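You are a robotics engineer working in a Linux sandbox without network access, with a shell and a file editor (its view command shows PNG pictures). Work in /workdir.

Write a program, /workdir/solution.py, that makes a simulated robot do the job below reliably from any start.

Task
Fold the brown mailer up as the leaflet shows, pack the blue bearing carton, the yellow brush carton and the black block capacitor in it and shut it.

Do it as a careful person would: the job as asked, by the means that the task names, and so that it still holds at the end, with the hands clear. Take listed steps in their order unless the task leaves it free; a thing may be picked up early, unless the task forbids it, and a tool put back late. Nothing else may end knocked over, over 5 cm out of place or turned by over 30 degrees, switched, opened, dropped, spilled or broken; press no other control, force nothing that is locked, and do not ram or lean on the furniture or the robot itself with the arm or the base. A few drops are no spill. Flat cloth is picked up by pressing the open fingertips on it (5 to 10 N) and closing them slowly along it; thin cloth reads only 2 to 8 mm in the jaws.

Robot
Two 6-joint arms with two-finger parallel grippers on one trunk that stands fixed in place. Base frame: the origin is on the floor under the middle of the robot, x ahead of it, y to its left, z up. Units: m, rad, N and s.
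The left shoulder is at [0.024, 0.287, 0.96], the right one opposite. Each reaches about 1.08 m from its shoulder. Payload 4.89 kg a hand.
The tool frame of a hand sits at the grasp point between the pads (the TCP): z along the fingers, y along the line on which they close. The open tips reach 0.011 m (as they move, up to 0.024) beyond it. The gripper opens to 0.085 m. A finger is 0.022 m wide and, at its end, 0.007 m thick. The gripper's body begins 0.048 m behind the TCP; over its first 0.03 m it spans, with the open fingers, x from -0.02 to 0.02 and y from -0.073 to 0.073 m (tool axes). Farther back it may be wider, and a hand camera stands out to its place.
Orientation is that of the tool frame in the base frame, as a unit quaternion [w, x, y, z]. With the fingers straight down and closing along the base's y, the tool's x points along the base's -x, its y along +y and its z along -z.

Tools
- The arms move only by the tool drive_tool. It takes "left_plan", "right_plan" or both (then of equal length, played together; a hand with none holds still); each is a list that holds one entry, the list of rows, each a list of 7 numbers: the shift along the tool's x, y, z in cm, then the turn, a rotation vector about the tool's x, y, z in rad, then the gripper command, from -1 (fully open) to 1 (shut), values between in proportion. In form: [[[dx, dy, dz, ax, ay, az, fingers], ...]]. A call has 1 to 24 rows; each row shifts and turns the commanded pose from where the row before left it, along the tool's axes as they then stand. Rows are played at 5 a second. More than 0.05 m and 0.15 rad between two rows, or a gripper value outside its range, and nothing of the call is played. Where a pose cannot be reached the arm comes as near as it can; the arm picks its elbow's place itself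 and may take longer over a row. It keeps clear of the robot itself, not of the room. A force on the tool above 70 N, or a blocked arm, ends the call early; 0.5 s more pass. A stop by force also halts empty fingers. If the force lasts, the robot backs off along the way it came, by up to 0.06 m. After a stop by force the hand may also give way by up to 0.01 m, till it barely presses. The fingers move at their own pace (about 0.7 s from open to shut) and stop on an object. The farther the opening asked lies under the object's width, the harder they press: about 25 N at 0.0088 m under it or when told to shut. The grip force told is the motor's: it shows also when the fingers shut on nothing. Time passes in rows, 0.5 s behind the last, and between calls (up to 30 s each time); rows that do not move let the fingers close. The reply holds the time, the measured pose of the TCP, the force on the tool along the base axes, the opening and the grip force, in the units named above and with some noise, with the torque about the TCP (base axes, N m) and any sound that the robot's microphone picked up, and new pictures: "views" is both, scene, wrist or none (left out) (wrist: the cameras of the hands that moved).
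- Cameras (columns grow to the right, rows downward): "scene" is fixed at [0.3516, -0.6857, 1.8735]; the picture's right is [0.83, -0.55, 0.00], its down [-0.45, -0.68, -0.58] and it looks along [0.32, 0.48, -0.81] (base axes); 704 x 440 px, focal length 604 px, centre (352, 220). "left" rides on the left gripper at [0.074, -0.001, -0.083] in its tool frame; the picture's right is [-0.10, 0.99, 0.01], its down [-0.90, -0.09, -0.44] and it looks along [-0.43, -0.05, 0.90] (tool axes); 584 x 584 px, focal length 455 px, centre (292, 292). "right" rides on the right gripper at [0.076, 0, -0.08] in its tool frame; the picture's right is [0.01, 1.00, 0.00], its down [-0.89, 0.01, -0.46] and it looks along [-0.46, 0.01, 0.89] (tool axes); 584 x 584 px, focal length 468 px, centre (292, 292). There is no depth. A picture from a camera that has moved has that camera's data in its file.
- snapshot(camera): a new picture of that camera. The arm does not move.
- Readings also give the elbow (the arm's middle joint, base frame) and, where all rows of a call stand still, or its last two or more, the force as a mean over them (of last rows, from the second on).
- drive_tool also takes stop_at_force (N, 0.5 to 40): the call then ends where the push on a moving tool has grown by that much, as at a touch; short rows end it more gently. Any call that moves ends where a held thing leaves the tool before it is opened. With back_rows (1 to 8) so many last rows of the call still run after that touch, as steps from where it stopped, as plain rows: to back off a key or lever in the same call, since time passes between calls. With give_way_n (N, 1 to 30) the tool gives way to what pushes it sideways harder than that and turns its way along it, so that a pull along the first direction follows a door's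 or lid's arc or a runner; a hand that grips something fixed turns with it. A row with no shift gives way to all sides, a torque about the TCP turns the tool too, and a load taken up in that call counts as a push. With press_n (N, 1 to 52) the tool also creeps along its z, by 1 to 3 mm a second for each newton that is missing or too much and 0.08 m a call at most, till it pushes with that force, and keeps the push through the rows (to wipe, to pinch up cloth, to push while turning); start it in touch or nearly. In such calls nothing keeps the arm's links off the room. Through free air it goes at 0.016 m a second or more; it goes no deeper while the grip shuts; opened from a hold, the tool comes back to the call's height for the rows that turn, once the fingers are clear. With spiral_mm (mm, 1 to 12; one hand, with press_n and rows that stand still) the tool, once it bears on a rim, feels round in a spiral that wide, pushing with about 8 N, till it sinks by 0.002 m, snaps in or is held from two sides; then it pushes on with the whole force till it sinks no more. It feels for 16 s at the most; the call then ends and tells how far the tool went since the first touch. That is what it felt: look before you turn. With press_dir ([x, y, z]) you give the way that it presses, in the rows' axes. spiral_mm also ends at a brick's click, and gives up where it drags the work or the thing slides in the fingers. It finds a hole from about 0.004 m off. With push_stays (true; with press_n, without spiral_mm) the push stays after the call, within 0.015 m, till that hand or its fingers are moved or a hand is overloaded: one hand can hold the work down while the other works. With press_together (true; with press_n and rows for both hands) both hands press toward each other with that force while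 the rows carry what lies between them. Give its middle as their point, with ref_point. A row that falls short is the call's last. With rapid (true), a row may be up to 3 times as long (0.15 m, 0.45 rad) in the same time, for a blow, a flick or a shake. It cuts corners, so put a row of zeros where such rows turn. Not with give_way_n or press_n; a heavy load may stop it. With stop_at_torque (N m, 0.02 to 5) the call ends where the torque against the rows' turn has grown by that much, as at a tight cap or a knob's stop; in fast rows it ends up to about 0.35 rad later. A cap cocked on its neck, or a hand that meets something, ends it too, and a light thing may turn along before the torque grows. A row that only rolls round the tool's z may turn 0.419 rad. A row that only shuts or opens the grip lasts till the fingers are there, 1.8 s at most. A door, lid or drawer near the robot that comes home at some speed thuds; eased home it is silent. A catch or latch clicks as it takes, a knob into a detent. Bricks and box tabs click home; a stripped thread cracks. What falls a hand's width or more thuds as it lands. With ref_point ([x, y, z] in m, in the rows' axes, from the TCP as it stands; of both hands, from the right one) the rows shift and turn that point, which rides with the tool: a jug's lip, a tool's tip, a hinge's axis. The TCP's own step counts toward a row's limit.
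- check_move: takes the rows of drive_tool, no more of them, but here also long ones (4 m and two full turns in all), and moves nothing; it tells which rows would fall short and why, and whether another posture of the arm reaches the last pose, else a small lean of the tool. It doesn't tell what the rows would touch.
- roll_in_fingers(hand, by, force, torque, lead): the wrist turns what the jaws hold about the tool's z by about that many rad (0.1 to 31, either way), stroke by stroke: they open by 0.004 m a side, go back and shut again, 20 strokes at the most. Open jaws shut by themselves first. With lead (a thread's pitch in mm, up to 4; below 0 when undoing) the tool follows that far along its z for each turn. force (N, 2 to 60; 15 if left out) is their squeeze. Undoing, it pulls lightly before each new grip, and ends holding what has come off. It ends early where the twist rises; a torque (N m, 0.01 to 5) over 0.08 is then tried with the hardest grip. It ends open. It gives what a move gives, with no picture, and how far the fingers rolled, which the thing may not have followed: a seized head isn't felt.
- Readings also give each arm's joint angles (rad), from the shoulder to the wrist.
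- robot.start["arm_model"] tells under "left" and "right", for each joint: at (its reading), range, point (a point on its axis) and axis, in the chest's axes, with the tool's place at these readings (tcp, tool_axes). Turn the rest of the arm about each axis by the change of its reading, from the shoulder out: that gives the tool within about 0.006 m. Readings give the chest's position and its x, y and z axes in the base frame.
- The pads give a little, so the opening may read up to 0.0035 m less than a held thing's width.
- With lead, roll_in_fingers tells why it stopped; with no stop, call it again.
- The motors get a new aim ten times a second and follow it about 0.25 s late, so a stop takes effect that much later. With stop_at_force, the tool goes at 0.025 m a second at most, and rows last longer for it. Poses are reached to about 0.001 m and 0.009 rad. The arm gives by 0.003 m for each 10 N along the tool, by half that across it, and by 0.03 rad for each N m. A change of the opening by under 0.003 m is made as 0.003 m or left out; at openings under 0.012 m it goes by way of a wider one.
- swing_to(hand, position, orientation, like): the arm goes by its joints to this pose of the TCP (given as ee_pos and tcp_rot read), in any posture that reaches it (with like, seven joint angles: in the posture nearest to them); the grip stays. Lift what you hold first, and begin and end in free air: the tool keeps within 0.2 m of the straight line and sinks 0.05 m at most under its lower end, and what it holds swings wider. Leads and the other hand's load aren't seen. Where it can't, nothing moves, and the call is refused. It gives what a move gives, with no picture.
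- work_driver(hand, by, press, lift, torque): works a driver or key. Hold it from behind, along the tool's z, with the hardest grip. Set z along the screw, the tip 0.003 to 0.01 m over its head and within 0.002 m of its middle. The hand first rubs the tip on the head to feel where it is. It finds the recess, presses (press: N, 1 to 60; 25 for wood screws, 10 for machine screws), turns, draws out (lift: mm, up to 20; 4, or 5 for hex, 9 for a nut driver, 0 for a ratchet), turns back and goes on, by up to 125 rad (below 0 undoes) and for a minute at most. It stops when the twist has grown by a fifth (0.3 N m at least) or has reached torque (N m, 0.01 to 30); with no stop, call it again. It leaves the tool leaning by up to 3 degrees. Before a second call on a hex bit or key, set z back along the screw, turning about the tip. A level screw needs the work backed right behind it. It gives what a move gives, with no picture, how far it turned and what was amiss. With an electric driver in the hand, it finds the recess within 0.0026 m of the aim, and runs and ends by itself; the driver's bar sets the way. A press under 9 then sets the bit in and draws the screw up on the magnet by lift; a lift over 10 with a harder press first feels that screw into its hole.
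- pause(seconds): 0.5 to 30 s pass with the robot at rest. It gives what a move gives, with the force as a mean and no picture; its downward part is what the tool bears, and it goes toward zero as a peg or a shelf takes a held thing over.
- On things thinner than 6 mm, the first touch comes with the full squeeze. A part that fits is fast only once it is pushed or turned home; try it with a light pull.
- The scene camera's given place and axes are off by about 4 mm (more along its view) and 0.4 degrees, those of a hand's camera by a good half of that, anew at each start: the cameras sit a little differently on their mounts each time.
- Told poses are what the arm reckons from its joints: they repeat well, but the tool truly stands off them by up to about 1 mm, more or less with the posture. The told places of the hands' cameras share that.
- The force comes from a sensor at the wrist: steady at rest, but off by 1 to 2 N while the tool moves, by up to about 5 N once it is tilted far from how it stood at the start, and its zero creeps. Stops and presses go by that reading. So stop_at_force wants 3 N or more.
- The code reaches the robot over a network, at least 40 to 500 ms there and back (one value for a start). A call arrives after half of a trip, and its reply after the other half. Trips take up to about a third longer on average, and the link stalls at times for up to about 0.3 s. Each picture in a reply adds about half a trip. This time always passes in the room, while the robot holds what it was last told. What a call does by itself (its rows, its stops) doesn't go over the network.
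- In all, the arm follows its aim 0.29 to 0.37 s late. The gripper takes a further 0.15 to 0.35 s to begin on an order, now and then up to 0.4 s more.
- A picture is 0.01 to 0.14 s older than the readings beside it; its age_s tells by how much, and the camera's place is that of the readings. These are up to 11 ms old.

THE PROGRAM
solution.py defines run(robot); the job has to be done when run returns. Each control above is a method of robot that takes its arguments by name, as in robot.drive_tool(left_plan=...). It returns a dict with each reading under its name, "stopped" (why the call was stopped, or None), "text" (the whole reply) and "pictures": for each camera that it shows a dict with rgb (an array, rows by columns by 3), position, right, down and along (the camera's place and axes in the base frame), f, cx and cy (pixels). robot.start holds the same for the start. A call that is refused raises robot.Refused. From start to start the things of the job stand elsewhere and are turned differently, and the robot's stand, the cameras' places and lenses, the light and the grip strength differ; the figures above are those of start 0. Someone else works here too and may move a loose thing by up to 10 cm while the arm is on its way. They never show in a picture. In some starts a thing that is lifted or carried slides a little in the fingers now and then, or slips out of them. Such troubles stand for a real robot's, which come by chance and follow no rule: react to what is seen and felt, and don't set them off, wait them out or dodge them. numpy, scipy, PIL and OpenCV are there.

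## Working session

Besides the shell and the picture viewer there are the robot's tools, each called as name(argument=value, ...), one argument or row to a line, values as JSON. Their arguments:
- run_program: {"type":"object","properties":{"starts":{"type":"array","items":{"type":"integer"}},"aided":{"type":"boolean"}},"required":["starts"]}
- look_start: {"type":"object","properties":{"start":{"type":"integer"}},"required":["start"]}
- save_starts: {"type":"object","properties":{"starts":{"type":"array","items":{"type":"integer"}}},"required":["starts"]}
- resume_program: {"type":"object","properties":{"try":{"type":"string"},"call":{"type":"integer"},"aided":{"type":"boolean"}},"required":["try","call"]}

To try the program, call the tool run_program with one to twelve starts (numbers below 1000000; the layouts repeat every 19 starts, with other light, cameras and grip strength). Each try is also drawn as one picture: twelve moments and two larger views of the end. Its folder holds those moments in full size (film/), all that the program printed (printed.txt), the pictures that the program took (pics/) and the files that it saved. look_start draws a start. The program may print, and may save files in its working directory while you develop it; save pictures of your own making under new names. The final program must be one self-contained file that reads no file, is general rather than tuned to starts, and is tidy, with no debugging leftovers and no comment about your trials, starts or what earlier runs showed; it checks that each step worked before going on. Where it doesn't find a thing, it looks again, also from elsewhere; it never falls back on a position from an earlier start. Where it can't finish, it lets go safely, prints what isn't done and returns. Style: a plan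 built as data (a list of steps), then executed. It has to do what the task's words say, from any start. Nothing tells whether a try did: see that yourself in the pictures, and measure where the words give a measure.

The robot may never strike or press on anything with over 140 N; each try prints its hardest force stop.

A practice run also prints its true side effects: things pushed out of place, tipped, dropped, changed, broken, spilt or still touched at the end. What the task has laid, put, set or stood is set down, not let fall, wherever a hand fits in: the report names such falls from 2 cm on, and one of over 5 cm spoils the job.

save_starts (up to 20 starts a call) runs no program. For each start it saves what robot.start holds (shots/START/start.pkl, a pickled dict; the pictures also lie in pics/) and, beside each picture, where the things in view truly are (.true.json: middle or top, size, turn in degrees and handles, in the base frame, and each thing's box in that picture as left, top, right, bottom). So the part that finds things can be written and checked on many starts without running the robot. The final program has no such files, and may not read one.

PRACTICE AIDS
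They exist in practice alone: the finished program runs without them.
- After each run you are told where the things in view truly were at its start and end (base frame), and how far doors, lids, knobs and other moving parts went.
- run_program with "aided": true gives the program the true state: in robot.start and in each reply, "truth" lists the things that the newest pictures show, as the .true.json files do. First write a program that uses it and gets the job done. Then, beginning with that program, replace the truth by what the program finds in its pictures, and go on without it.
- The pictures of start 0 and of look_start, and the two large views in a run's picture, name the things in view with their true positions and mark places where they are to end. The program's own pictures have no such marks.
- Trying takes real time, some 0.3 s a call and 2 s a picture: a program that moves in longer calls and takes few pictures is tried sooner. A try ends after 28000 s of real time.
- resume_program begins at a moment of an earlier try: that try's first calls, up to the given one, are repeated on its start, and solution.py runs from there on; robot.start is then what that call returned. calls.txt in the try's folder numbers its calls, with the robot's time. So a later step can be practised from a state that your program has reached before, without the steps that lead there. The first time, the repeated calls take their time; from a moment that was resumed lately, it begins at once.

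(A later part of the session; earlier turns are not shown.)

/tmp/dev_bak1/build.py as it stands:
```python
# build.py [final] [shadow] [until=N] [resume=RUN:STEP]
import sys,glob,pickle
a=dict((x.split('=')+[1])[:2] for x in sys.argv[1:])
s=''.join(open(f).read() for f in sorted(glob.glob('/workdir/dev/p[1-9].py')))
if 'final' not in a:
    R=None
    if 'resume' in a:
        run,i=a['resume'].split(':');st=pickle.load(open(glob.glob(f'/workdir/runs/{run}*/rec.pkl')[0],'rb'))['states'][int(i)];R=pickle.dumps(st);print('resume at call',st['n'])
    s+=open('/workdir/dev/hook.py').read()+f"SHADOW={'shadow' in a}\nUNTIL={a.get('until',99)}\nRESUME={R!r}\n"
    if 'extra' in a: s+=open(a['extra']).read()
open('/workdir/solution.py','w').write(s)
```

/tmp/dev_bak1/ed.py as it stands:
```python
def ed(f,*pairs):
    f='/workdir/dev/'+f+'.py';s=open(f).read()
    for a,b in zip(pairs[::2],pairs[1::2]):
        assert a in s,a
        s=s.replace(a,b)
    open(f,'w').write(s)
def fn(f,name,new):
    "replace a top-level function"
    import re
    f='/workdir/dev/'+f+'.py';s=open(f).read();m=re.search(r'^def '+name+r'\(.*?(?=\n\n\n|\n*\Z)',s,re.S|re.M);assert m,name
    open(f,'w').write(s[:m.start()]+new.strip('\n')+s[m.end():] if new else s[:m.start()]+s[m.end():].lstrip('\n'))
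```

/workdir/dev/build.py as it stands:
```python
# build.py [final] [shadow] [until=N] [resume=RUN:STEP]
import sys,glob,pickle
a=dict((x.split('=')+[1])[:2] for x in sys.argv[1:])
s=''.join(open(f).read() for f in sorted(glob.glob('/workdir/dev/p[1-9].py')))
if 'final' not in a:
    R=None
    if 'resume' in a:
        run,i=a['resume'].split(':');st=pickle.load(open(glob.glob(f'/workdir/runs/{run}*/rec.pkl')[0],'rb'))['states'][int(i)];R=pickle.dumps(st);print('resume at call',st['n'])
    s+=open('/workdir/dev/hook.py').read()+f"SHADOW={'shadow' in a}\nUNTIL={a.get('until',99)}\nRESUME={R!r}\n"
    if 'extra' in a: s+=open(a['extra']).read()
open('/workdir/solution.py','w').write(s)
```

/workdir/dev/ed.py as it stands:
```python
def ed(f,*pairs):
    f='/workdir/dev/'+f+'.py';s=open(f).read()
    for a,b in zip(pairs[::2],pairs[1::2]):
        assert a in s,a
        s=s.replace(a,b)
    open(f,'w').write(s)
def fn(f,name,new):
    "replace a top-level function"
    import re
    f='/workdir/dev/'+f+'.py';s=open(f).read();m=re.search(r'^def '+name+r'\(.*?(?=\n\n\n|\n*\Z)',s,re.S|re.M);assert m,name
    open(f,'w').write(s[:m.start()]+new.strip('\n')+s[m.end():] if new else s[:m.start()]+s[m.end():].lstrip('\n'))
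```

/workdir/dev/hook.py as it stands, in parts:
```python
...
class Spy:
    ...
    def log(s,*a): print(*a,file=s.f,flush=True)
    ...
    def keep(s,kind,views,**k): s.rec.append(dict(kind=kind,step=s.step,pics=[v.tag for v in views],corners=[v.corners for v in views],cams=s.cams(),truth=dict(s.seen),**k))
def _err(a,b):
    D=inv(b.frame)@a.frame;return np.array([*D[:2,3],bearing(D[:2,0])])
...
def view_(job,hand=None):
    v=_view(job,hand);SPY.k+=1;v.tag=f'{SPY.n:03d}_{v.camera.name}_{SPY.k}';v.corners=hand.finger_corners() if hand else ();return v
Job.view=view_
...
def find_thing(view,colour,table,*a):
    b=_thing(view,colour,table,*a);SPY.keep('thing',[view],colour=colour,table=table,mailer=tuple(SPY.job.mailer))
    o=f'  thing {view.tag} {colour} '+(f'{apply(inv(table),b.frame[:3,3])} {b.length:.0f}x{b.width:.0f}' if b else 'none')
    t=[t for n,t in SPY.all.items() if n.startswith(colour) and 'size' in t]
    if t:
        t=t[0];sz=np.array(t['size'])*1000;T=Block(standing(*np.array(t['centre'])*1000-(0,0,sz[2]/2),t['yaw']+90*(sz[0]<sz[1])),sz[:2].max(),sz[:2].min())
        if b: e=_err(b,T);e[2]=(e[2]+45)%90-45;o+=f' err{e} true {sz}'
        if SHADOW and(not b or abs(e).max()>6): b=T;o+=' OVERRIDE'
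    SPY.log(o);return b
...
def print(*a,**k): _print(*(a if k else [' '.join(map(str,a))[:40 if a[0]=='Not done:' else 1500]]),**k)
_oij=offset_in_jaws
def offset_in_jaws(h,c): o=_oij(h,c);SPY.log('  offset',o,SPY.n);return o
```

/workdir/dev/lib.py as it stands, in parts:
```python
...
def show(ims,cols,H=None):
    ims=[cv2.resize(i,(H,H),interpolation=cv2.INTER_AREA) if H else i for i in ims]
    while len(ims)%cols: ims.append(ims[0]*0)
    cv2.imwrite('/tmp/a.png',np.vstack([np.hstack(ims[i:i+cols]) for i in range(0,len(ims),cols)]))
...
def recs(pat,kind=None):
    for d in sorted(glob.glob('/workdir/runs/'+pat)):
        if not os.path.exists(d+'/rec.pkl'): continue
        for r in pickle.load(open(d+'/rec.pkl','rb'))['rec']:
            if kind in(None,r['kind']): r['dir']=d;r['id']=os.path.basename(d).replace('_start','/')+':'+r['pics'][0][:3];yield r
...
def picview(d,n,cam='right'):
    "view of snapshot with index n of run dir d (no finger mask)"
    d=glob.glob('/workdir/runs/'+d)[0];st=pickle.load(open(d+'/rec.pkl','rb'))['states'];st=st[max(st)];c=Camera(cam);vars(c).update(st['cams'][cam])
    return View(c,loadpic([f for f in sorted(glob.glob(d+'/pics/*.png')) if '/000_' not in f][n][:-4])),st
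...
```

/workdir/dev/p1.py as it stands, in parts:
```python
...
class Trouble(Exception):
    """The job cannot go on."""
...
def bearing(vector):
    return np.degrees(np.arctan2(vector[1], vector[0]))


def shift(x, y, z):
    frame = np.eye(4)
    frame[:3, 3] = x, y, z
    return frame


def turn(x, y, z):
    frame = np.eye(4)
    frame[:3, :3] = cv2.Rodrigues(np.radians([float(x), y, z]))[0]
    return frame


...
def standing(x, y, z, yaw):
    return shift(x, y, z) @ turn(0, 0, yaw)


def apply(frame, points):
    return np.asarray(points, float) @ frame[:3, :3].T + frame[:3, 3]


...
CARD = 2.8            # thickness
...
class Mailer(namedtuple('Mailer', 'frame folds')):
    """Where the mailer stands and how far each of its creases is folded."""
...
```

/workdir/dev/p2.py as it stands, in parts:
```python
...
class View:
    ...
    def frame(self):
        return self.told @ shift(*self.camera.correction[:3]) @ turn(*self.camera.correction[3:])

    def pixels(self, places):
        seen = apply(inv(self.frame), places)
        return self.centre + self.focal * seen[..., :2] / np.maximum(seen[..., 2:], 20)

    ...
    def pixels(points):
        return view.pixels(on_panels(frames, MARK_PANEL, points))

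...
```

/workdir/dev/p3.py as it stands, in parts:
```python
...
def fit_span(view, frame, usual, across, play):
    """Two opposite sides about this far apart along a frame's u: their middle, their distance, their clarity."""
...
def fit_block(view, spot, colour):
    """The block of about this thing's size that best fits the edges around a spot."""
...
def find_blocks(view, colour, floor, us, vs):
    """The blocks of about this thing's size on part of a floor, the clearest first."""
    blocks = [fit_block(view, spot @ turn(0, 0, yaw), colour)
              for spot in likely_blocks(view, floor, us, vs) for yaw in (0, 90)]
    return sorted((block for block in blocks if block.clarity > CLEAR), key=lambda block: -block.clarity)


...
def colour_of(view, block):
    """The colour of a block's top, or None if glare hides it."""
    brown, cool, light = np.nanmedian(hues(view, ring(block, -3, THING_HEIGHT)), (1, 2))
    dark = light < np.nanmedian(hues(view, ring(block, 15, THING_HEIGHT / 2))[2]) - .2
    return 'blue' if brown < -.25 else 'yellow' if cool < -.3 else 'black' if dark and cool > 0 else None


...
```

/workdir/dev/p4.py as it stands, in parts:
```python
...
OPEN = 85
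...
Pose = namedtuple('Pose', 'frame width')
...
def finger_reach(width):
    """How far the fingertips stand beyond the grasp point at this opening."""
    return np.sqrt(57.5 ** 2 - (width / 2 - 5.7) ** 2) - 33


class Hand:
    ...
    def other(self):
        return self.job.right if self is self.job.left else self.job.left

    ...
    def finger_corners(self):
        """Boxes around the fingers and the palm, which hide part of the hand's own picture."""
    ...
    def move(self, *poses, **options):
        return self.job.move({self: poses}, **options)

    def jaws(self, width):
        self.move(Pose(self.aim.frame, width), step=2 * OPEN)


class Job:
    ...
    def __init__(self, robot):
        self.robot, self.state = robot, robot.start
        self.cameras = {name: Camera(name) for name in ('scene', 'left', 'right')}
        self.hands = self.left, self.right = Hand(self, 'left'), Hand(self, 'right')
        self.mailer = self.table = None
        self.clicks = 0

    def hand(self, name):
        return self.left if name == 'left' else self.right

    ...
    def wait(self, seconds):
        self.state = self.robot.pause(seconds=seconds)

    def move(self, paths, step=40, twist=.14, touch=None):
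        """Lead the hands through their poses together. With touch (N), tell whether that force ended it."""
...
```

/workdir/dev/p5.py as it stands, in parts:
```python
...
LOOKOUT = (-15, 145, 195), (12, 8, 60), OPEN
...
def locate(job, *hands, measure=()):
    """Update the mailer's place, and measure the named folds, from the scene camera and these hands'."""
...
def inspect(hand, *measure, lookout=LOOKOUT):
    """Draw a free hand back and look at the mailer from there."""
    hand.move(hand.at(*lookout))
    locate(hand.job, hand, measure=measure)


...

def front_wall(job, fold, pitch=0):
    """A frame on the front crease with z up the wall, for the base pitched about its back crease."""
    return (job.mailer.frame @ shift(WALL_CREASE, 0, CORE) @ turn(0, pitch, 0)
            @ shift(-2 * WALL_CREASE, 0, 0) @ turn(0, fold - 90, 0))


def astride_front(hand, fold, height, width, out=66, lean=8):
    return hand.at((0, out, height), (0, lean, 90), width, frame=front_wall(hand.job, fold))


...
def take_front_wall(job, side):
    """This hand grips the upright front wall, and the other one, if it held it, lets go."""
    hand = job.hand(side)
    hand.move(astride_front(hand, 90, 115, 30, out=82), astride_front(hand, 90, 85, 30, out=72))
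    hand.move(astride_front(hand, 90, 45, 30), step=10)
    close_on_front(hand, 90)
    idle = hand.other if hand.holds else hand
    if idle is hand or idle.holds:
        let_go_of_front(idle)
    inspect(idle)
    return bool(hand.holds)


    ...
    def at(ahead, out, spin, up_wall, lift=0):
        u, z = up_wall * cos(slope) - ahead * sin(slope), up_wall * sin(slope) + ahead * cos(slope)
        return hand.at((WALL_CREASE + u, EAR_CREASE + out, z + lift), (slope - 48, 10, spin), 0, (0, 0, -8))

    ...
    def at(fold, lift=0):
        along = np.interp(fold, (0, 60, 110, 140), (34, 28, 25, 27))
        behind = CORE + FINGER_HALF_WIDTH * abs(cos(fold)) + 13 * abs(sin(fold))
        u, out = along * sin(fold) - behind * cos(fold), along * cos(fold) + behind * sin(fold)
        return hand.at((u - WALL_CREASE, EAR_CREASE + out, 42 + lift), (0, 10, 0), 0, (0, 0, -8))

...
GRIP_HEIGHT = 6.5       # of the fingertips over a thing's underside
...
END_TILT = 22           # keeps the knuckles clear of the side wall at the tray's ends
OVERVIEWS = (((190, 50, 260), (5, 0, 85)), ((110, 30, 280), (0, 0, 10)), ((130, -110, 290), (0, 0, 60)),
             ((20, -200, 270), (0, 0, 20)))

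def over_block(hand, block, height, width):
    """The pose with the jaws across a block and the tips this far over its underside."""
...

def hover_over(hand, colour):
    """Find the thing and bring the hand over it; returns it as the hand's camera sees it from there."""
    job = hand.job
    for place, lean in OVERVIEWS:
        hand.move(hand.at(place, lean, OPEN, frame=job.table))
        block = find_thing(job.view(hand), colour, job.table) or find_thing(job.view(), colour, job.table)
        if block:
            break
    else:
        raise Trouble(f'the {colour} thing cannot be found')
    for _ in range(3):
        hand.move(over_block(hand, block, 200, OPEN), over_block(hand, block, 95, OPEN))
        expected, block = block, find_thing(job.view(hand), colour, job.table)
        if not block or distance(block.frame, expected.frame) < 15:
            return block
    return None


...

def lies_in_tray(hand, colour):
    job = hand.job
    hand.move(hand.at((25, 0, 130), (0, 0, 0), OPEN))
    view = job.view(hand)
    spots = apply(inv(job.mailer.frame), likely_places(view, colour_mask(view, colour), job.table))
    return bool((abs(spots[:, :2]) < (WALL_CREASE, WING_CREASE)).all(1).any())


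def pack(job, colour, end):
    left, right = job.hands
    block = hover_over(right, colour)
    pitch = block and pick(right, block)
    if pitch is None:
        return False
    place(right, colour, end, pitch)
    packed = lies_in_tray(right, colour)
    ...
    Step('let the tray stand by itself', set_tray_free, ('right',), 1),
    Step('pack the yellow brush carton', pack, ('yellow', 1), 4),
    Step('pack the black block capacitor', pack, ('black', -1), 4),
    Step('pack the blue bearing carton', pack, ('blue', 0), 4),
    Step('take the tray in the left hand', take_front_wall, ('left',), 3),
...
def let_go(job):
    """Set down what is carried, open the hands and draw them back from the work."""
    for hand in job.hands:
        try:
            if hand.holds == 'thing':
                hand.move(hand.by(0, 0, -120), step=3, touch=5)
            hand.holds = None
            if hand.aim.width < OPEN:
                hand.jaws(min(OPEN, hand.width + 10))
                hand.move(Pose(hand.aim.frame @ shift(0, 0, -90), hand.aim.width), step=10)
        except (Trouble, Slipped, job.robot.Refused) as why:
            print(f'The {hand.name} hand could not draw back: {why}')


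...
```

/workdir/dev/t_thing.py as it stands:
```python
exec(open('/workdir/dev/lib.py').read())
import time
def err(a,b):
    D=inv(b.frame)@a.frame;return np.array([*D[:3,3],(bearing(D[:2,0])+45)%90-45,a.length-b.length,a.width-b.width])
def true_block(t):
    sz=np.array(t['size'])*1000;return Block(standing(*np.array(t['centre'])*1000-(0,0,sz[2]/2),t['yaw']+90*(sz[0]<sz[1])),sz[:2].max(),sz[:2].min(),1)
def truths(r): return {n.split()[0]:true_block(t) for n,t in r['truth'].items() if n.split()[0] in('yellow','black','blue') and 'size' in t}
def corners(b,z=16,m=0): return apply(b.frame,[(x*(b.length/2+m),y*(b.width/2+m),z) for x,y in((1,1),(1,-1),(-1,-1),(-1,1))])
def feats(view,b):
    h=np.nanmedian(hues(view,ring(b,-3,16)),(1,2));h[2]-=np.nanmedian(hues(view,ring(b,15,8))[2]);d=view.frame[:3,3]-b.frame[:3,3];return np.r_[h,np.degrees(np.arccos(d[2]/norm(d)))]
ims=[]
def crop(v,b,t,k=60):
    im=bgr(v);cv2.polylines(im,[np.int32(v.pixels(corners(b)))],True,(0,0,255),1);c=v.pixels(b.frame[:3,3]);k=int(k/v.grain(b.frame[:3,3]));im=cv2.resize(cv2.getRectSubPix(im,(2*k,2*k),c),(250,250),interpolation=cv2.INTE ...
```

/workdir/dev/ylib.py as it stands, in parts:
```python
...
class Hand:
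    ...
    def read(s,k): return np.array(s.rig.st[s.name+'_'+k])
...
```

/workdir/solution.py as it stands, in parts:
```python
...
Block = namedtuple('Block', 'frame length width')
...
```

```bash
cd /workdir && cat > dev/t10.py <<'E'
exec(open('/workdir/dev/t_thing.py').read())
# in-tray and in-jaws pictures of old runs
def fingers(v,w):
    T=np.eye(4);T[:3,:3]=np.transpose([[0,1,0],[-.89,0,-.456],[-.456,0,.89]]);T[:3,3]=76,0,-80;F=v.told@inv(T)
    h=type('H',(),dict(width=w,frame=F));hid=np.zeros(v.shape,np.uint8)
    for c in Hand.finger_corners(h): cv2.fillConvexPoly(hid,cv2.convexHull(np.int32(v.pixels(c))),1)
    v.hidden=hid>0;return F
for d in sorted(glob.glob('/workdir/runs/0[45]*')):
    if not os.path.exists(d+'/rec.pkl'): continue
    name=os.path.basename(d);R=list(recs(name));col=None
    for a,b in zip(R,R[1:]):
        if a['kind']=='thing': col=a['colour']
        if a['kind']=='track' and a['step'].startswith('pack'):
            k=int(a['pics'][-1].split('_')[2]);m=Mailer(*(a['true'] or a['prior']))
            if int(b['pics'][0].split('_')[2])-1==k: continue
            v,_=picview(name,int(b['pics'][0].split('_')[2])-1)
            if norm(apply(inv(m.frame),v.frame[:3,3])-(-50,0,222))>25: continue
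            fingers(v,85);floor=m.frame@shift(0,0,CARD)
            B=find_blocks(v,col,floor,(-28,28),(-78,78))
            print(a['id'],col,[(apply(inv(floor),x.frame[:3,3])[:2].round().tolist(),round(float(x.clarity),2),colour_of(v,x)) for x in B])
            crop(v,B[0] if B else Block(floor,80,170,0),a['id']+col,110)
show(ims[:24],6)
E
time python3 dev/t10.py 2>&1 | tail -40
```

```text
048/1009:192 yellow [([2.0, 52.0], 0.61, 'yellow')]
048/1009:217 black [([3.0, -50.0], 0.68, 'black'), ([2.0, 52.0], 0.64, 'yellow')]
048/1009:242 blue [([0.0, 0.0], 0.56, 'blue'), ([0.0, 0.0], 0.56, 'blue'), ([2.0, 60.0], 0.44, 'yellow'), ([2.0, 60.0], 0.44, 'yellow'), ([3.0, -61.0], 0.38, None), ([3.0, -61.0], 0.38, None)]
049/1000:189 yellow [([-2.0, 53.0], 0.74, 'yellow')]
049/1000:214 black [([1.0, -49.0], 0.58, 'black'), ([3.0, 53.0], 0.54, 'yellow')]
049/1000:239 blue [([-3.0, 1.0], 0.6, 'blue'), ([-3.0, 1.0], 0.6, 'blue')]
049/1003:183 yellow [([3.0, 53.0], 0.6, 'yellow')]
049/1003:208 black [([1.0, -51.0], 0.6, 'black'), ([4.0, 53.0], 0.6, 'yellow')]
049/1003:233 blue [([2.0, -1.0], 0.74, 'blue'), ([2.0, -1.0], 0.74, 'blue'), ([4.0, 51.0], 0.45, 'yellow'), ([4.0, 51.0], 0.45, 'yellow')]
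049/1005:193 yellow [([-2.0, 53.0], 0.67, 'yellow')]
049/1005:218 black [([4.0, 53.0], 0.61, 'yellow'), ([2.0, -49.0], 0.49, 'black')]
049/1005:243 blue [([2.0, 1.0], 0.74, 'blue'), ([2.0, 1.0], 0.74, 'blue'), ([5.0, 55.0], 0.43, 'yellow'), ([5.0, 55.0], 0.43, 'yellow'), ([4.0, -61.0], 0.31, None), ([4.0, -61.0], 0.31, None)]
049/1012:191 yellow [([3.0, 54.0], 0.56, 'yellow')]
049/1012:216 black [([2.0, -46.0], 0.59, 'black'), ([4.0, 54.0], 0.59, 'yellow')]
049/1012:241 blue [([1.0, 2.0], 0.81, 'blue'), ([1.0, 2.0], 0.81, 'blue'), ([3.0, 53.0], 0.47, 'yellow'), ([3.0, 53.0], 0.47, 'yellow')]
049/1017:185 yellow [([-3.0, 54.0], 0.98, 'yellow')]
049/1017:221 black [([1.0, -48.0], 0.68, 'black'), ([-20.0, 53.0], 0.45, 'yellow'), ([-8.0, 54.0], 0.39, 'yellow')]
049/1017:246 blue [([-1.0, -0.0], 0.63, 'blue'), ([-1.0, -0.0], 0.63, 'blue'), ([-15.0, 54.0], 0.36, 'yellow'), ([-15.0, 54.0], 0.36, 'yellow')]
050/1900:187 yellow [([-3.0, 52.0], 0.54, 'yellow')]
050/1901:183 yellow [([-4.0, 50.0], 0.62, 'yellow')]
050/1901:209 black [([-2.0, -50.0], 0.55, 'black'), ([-0.0, 50.0], 0.46, 'yellow')]
050/1901:235 blue [([2.0, -0.0], 0.45, 'blue'), ([2.0, -0.0], 0.45, 'blue'), ([1.0, 55.0], 0.36, 'yellow'), ([1.0, 55.0], 0.36, 'yellow')]
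050/1906:186 yellow [([-4.0, 52.0], 0.6, 'yellow')]
050/1906:212 black [([1.0, -49.0], 0.66, 'black'), ([-8.0, 52.0], 0.32, 'yellow')]
050/1906:238 blue [([1.0, -0.0], 0.55, 'blue'), ([1.0, -0.0], 0.55, 'blue'), ([-8.0, 57.0], 0.31, 'yellow'), ([-8.0, 57.0], 0.31, 'yellow')]
050/1907:192 yellow [([-2.0, 54.0], 0.53, 'yellow')]
050/1908:196 yellow [([-10.0, 53.0], 0.78, 'yellow')]
real	0m31.357s
user	0m31.184s
sys	0m0.129s
```

View /tmp/a.png

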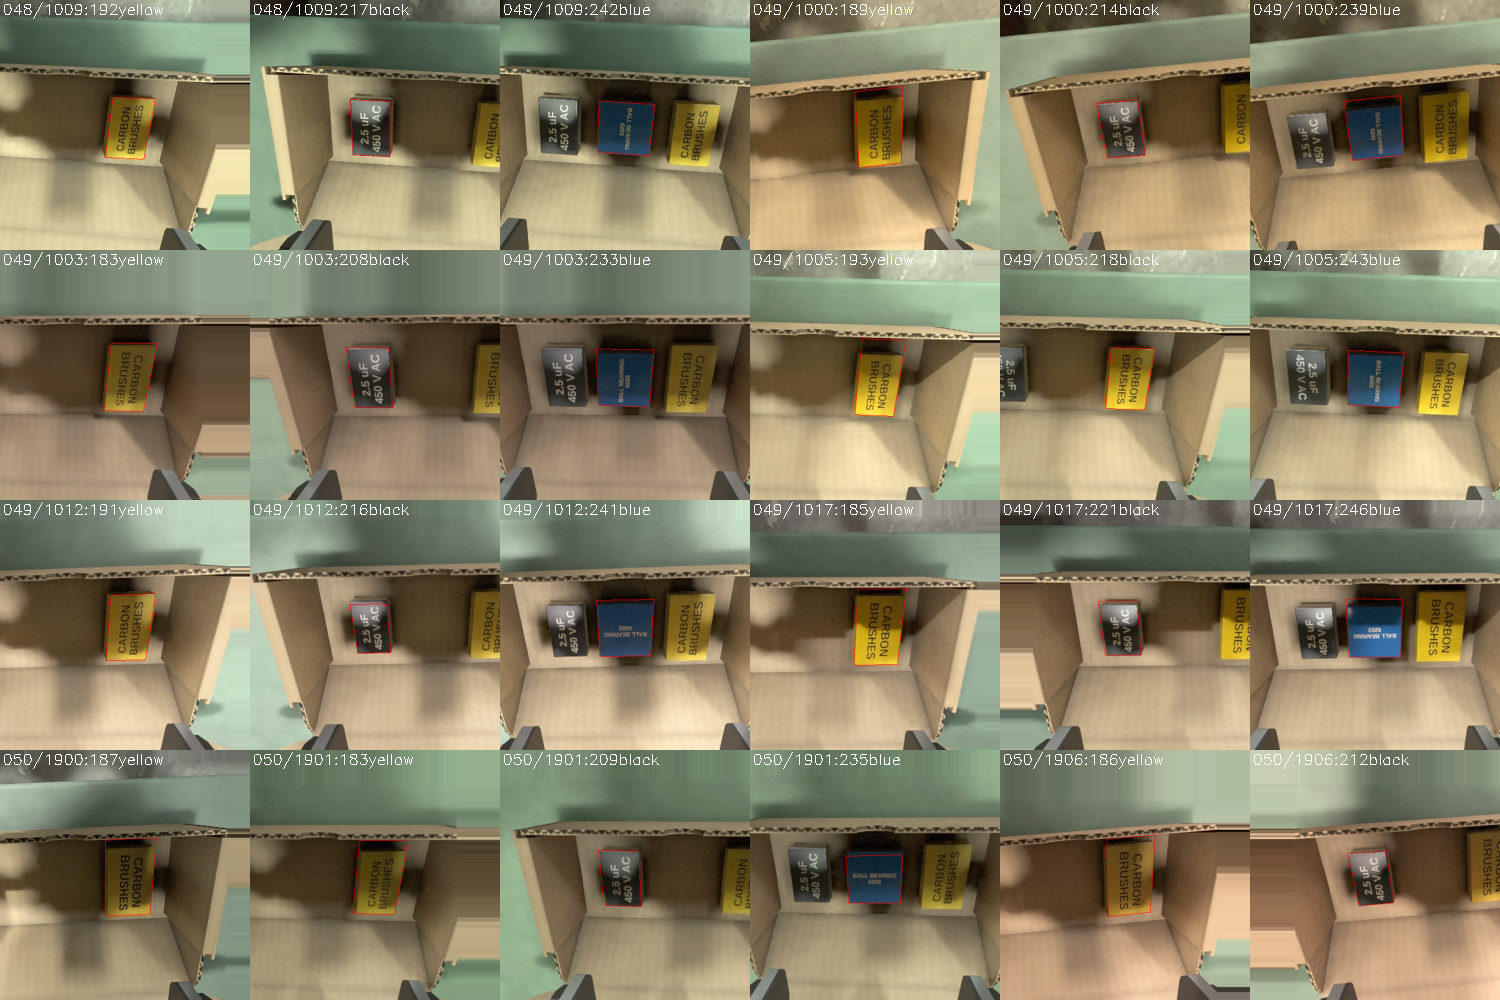

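```bash
cd /workdir && cat > /tmp/e2.py <<'E'
exec(open('/workdir/dev/ed.py').read())
ed('p5',"""OVERVIEWS = (((190, 50, 260), (5, 0, 85)), ((110, 30, 280), (0, 0, 10)), ((130, -110, 290), (0, 0, 60)),
             ((20, -200, 270), (0, 0, 20)))""","""END_SLOT = 52           # |v| of a thing at one of the tray's ends
OVERVIEWS = (((0, 60, 260), (10, 0, 0)), ((190, 50, 260), (5, 0, 85)), ((130, -110, 290), (0, 0, 60)),
             ((20, -200, 270), (0, 0, 20)))""")
ed('p4',"        self.clicks = 0\n","        self.clicks = 0\n        self.packed = []    # v of the things in the tray\n")
fn('p5','hover_over','''
def hover_over(hand, colour):
    """Find the thing and bring the hand over it; returns it as seen from there, or None if it has gone."""
    job = hand.job
    for place, lean in OVERVIEWS:
        hand.move(hand.at(place, lean, OPEN, frame=job.table))
        block = find_thing(job.view(hand), colour, job.table)
        if block:
            hand.move(over_block(hand, block, 200, OPEN), over_block(hand, block, 95, OPEN))
            view = job.view(hand)
            block = fit_block(view, block.frame, colour)
            return block if block.clarity > CLEAR and colour_of(view, block) in (colour, None) else None
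    raise Trouble(f'the {colour} thing cannot be found')
''')
fn('p5','offset_in_jaws','''
def offset_in_jaws(hand, block):
    """How far the middle of the held block lies ahead of the fingertips, along the mailer's u."""
    tips = standing(*apply(hand.frame, (0, 0, finger_reach(hand.width))), bearing(hand.job.mailer.frame[:2, 0]))
    offset, _, clarity = fit_span(hand.job.view(hand), tips @ shift(0, 0, -GRIP_HEIGHT), block.length, block.width, 25)
    return offset if clarity > CLEAR / 2 else 0
''')
fn('p5','place','''
def set_in_tray(hand, block, pitch):
    """Lift the thing over the side wall and set it down where there is room: at an end, else in the middle."""
    job = hand.job
    width, tight, offset = hand.width, hand.aim.width, offset_in_jaws(hand, block)
    end = max((1, -1, 0), key=lambda slot: min([40, *(abs(slot * END_SLOT - v) for v in job.packed)]))
    toward = end or 1

    def level(out, z, opening=tight):
        return hand.at((2 - offset, out, z), (pitch, 0, 0), opening)

    def inside(height, tilt, inset, opening=tight):
        """The thing's lower edge that faces the tray's middle is at this height over the floor."""
        edge = toward * (36 - inset if end else -width / 2)
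        frame = job.mailer.frame @ shift(2 - offset, edge, CARD + height) @ turn(end * tilt * END_TILT, 0, 0)
        return Pose(hand.at((0, hand.side * toward * width / 2, GRIP_HEIGHT), (pitch, 0, 0), width,
                            frame=frame).frame, opening)

    hand.move(level(175, 92), level(0, 92), step=20)
    hand.move(inside(50, .6, 4), step=12)
    if not hand.move(inside(15, 1, 0), step=5, touch=5):
        hand.move(inside(-2, 1, 0), step=2, touch=4)
    hand.holds = None
    hand.jaws(width + 7)
    job.wait(.5)
    hand.move(inside(18, 1, 2, width + 7), inside(55, .6, 8, width + 7), level(0, 105, width + 7), step=10)
''')
fn('p5','lies_in_tray','''
def lies_in_tray(hand, colour):
    """Look for the thing in the tray, and note where it lies."""
    job = hand.job
    floor = job.mailer.frame @ shift(0, 0, CARD)
    for place in ((25, 0, 130), (25, 30, 160), (25, -30, 160)):
        hand.move(hand.at(place, (0, 0, 0), OPEN))
        view = job.view(hand)
        for block in find_blocks(view, colour, floor, (-28, 28), (-78, 78)):
            v = apply(inv(floor), block.frame[:3, 3])[1]
            if colour_of(view, block) in (colour, None) and all(abs(v - other) > 20 for other in job.packed):
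                job.packed.append(v)
                return True
    return False
''')
fn('p5','pack','''
def pack(job, colour):
    left, right = job.hands
    left.move(left.at(*LOOKOUT))
    block = hover_over(right, colour)
    pitch = block and pick(right, block)
    if pitch is None:
        return False
    right.move(*(right.at((-15, out, 45), (pitch, 0, 0), right.aim.width) for out in (245, 180)), step=20)
    locate(job, left)
    left.move(left.at((-60, 260, 200), (15, 0, 30), OPEN))
    try:
        set_in_tray(right, block, pitch)
    except Slipped:
        draw_back(right)
    packed = lies_in_tray(right, colour)
    right.move(right.at((-10, 60, 170), (0, 0, 0), OPEN), right.at((-10, 220, 220), (0, 0, 30), OPEN))
    return packed
''')
ed('p5',"""def front_wall(job, fold""","""def draw_back(hand):
    hand.move(Pose(hand.aim.frame @ shift(0, 0, -90), hand.aim.width), step=10)


def front_wall(job, fold""",
"                hand.move(Pose(hand.aim.frame @ shift(0, 0, -90), hand.aim.width), step=10)\n        except","                draw_back(hand)\n        except",
"('yellow', 1)","('yellow',)","('black', -1)","('black',)","('blue', 0)","('blue',)",
"""    hand = job.hand(side)
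    hand.move(astride_front(hand, 90, 115, 30, out=82)""","""    hand = job.hand(side)
    if not hand.other.holds:
        inspect(hand)
    hand.move(astride_front(hand, 90, 115, 30, out=82)""")
s=open('/workdir/dev/hook.py').read()
s=s.replace("sz[:2].max(),sz[:2].min())","sz[:2].max(),sz[:2].min(),1)").replace("{b.length:.0f}x{b.width:.0f}'","{b.length:.0f}x{b.width:.0f} c{b.clarity:.2f}'")
s=s[:s.index('_oij=')]+'''_oij,_pick,_lit=offset_in_jaws,pick,lies_in_tray
def _true_thing(c):
    for n,t in SPY.all.items():
        if n.startswith(c) and 'size' in t: sz=np.array(t['size'])*1000;return Block(standing(*np.array(t['centre'])*1000-(0,0,sz[2]/2),t['yaw']+90*(sz[0]<sz[1])),sz[:2].max(),sz[:2].min(),1)
def offset_in_jaws(h,b):
    o=_oij(h,b);T=_true_thing(SPY.step.split()[2]);SPY.keep('jaws',[SPY.v],hand=h.frame,width=h.width,block=tuple(b),mailer=tuple(SPY.job.mailer))
    SPY.log('  offset',o,SPY.n,T and SPY.job.mailer.frame[:3,:3].T@(T.frame[:3,3]-apply(h.frame,(0,0,finger_reach(h.width)))));return o
def pick(h,b):
    T=_true_thing(SPY.step.split()[2]);SPY.keep('hover',[SPY.v],block=tuple(b));SPY.log(f'  hover {b.length:.0f}x{b.width:.0f} c{b.clarity:.2f}',T and _err(b,T));return _pick(h,b)
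def lies_in_tray(h,c):
    n=SPY.n;r=_lit(h,c);SPY.keep('tray',[SPY.v],mailer=tuple(SPY.job.mailer));SPY.log('  in tray',r,(SPY.n-n)//2,np.array(SPY.job.packed));return r
'''
s=s.replace("SPY.k+=1;","SPY.k+=1;SPY.v=v;")
open('/workdir/dev/hook.py','w').write(s)
E
python3 /tmp/e2.py; cat dev/fake2.py
```

```text
# dry run of the parts for reach and arm clearance; prints only problems
exec(open('/workdir/dev/lib.py').read())
sys.path.insert(0,'/workdir/dev');import kin,model as M
class Fake:
    Refused=KeyError
    def __init__(s,n): s.start,s.th,s.m0=shot(n);s.th={**shot(n+1007 if n<12 else n+988)[1],**s.th};s.st=dict(s.start,text='',stopped=None);s.tab=kin.TAB[n];s.clear()
    def clear(s): s.m=dict(slack=9,sine=9,gap=9,ly=-9,elb=9,low=9,near={})
    def drive_tool(s,left_plan=None,right_plan=None,**k):
        for i in range(len((left_plan or right_plan)[0])):
            B={}
            for h,pl in(('left',left_plan),('right',right_plan)):
                p=np.array(s.st[h+'_ee_pos']);R=Rotation.from_quat(np.roll(s.st[h+'_tcp_rot'],-1)).as_matrix()
                if pl:
                    r=np.array(pl[0][i]);assert norm(r[:3])<=5 and norm(r[3:6])<=.15;p=p+R@r[:3]/100;R=R@Rotation.from_rotvec(r[3:6]).as_matrix()
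                    s.st[h+'_ee_pos']=p;s.st[h+'_tcp_rot']=np.roll(Rotation.from_matrix(R).as_quat(),1);s.st[h+'_width']=(1-r[6])*.0425+.003
                a=kin.arm(h,p,R);B[h]=kin.balls(h,p,R,min(85,s.st[h+'_width']*1000))
                s.m['slack']=min(s.m['slack'],a[0]);os.environ.get('V') and a[0]<.012 and print(h,p*1000,a[0]);s.m['sine']=min(s.m['sine'],a[1]);s.m['low']=min(s.m['low'],a[2][2][0][0]-.195+max(0,abs(a[2][2][0][1])-.25))
                if h=='right': s.m['elb']=min(s.m['elb'],a[2][0][0][0])
            s.m['gap']=min(s.m['gap'],kin.gap(B['left'],B['right']))
            b=B['left'];b=b[(b[:,2]-b[:,3]<1.08)&(b[:,0]+b[:,3]>(s.tab[0]-s.tab[2]*np.tan(np.radians(s.tab[1]))-80)/1000)]
            if len(b): s.m['ly']=max(s.m['ly'],(b[:,1]+b[:,3]-s.tab[2]/1000-.12*(b[:,2]-b[:,3]>.89)).max())
        return dict(s.st)
    def pause(s,seconds): return dict(s.st)
NS=eval(os.environ.get('NS','[i for i in range(19) if i not in(3,9)]'));logs=[]
Job.view=lambda *a:None;locate=lambda *a,**k:None;agreement=lambda *a:999;learn_tints=lambda *a:None
refine=track=lambda v,m,*a,**k:m;search=lambda *a:f.m0;likely_places=lambda *a:np.zeros((1,3))
find_table_edge=lambda *a:standing(f.tab[0],0,f.m0.frame[2,3],f.tab[1]);find_board_edge=lambda *a:f.tab[3]-100*sin(f.tab[1])
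def find_thing(v,c,*a):
    t=[t for n,t in f.th.items() if n.startswith(c) and 'size' in t][0];sz=np.array(t['size'])*1000
    return Block(standing(*np.array(t['centre'])*1000-(0,0,8),t['yaw']+90*(sz[0]<sz[1])),sz[:2].max(),sz[:2].min())
if os.path.exists('/workdir/dev/fake_extra.py'): exec(open('/workdir/dev/fake_extra.py').read())
for n in NS:
    f=Fake(n);job=Job(f);logs.append([])
    for st in PLAN:
        st.action(job,*st.arguments);logs[-1].append(f.m);f.clear()
        if st.action is feel_table: job.mailer=f.m0
for i,st in enumerate(PLAN):
    o=''
    for k in('slack','sine','gap','ly','elb','low'):
        v=np.array([l[i][k] for l in logs]);j=v.argmax() if k=='ly' else v.argmin();o+=f' {k} {v[j]*1000:.0f}@{NS[j]}' if (v[j]>-.02 if k=='ly' else v[j]<dict(slack=.03,sine=.5,gap=.03,elb=.02,low=.02)[k]) else ''
    if o: print(i,st.text,o)
```

```bash
cd /workdir && python3 - <<'E'
s=open('dev/fake2.py').read()
s=s.replace("likely_places=lambda *a:np.zeros((1,3))","offset_in_jaws=lambda *a:0;colour_of=lambda *a:None;fit_block=lambda v,s,c:find_thing(v,c);find_blocks=lambda v,c,fl,*a:[Block(fl@shift(0,dict(yellow=52,black=-52,blue=0)[c],0),1,1,1)]").replace("sz[:2].max(),sz[:2].min())","sz[:2].max(),sz[:2].min(),1)")
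open('dev/fake2.py','w').write(s)
E
time python3 dev/fake2.py; python3 dev/build.py; cp -r dev /tmp/dev_bak2
```

```text
5 fold up the back wall  slack 10@2 low 16@15
21 pack the black block capacitor  slack 22@2
22 pack the blue bearing carton  slack 22@11
28 fold in the left wing  gap 28@13
real	0m25.862s
user	0m25.720s
sys	0m0.104s
```

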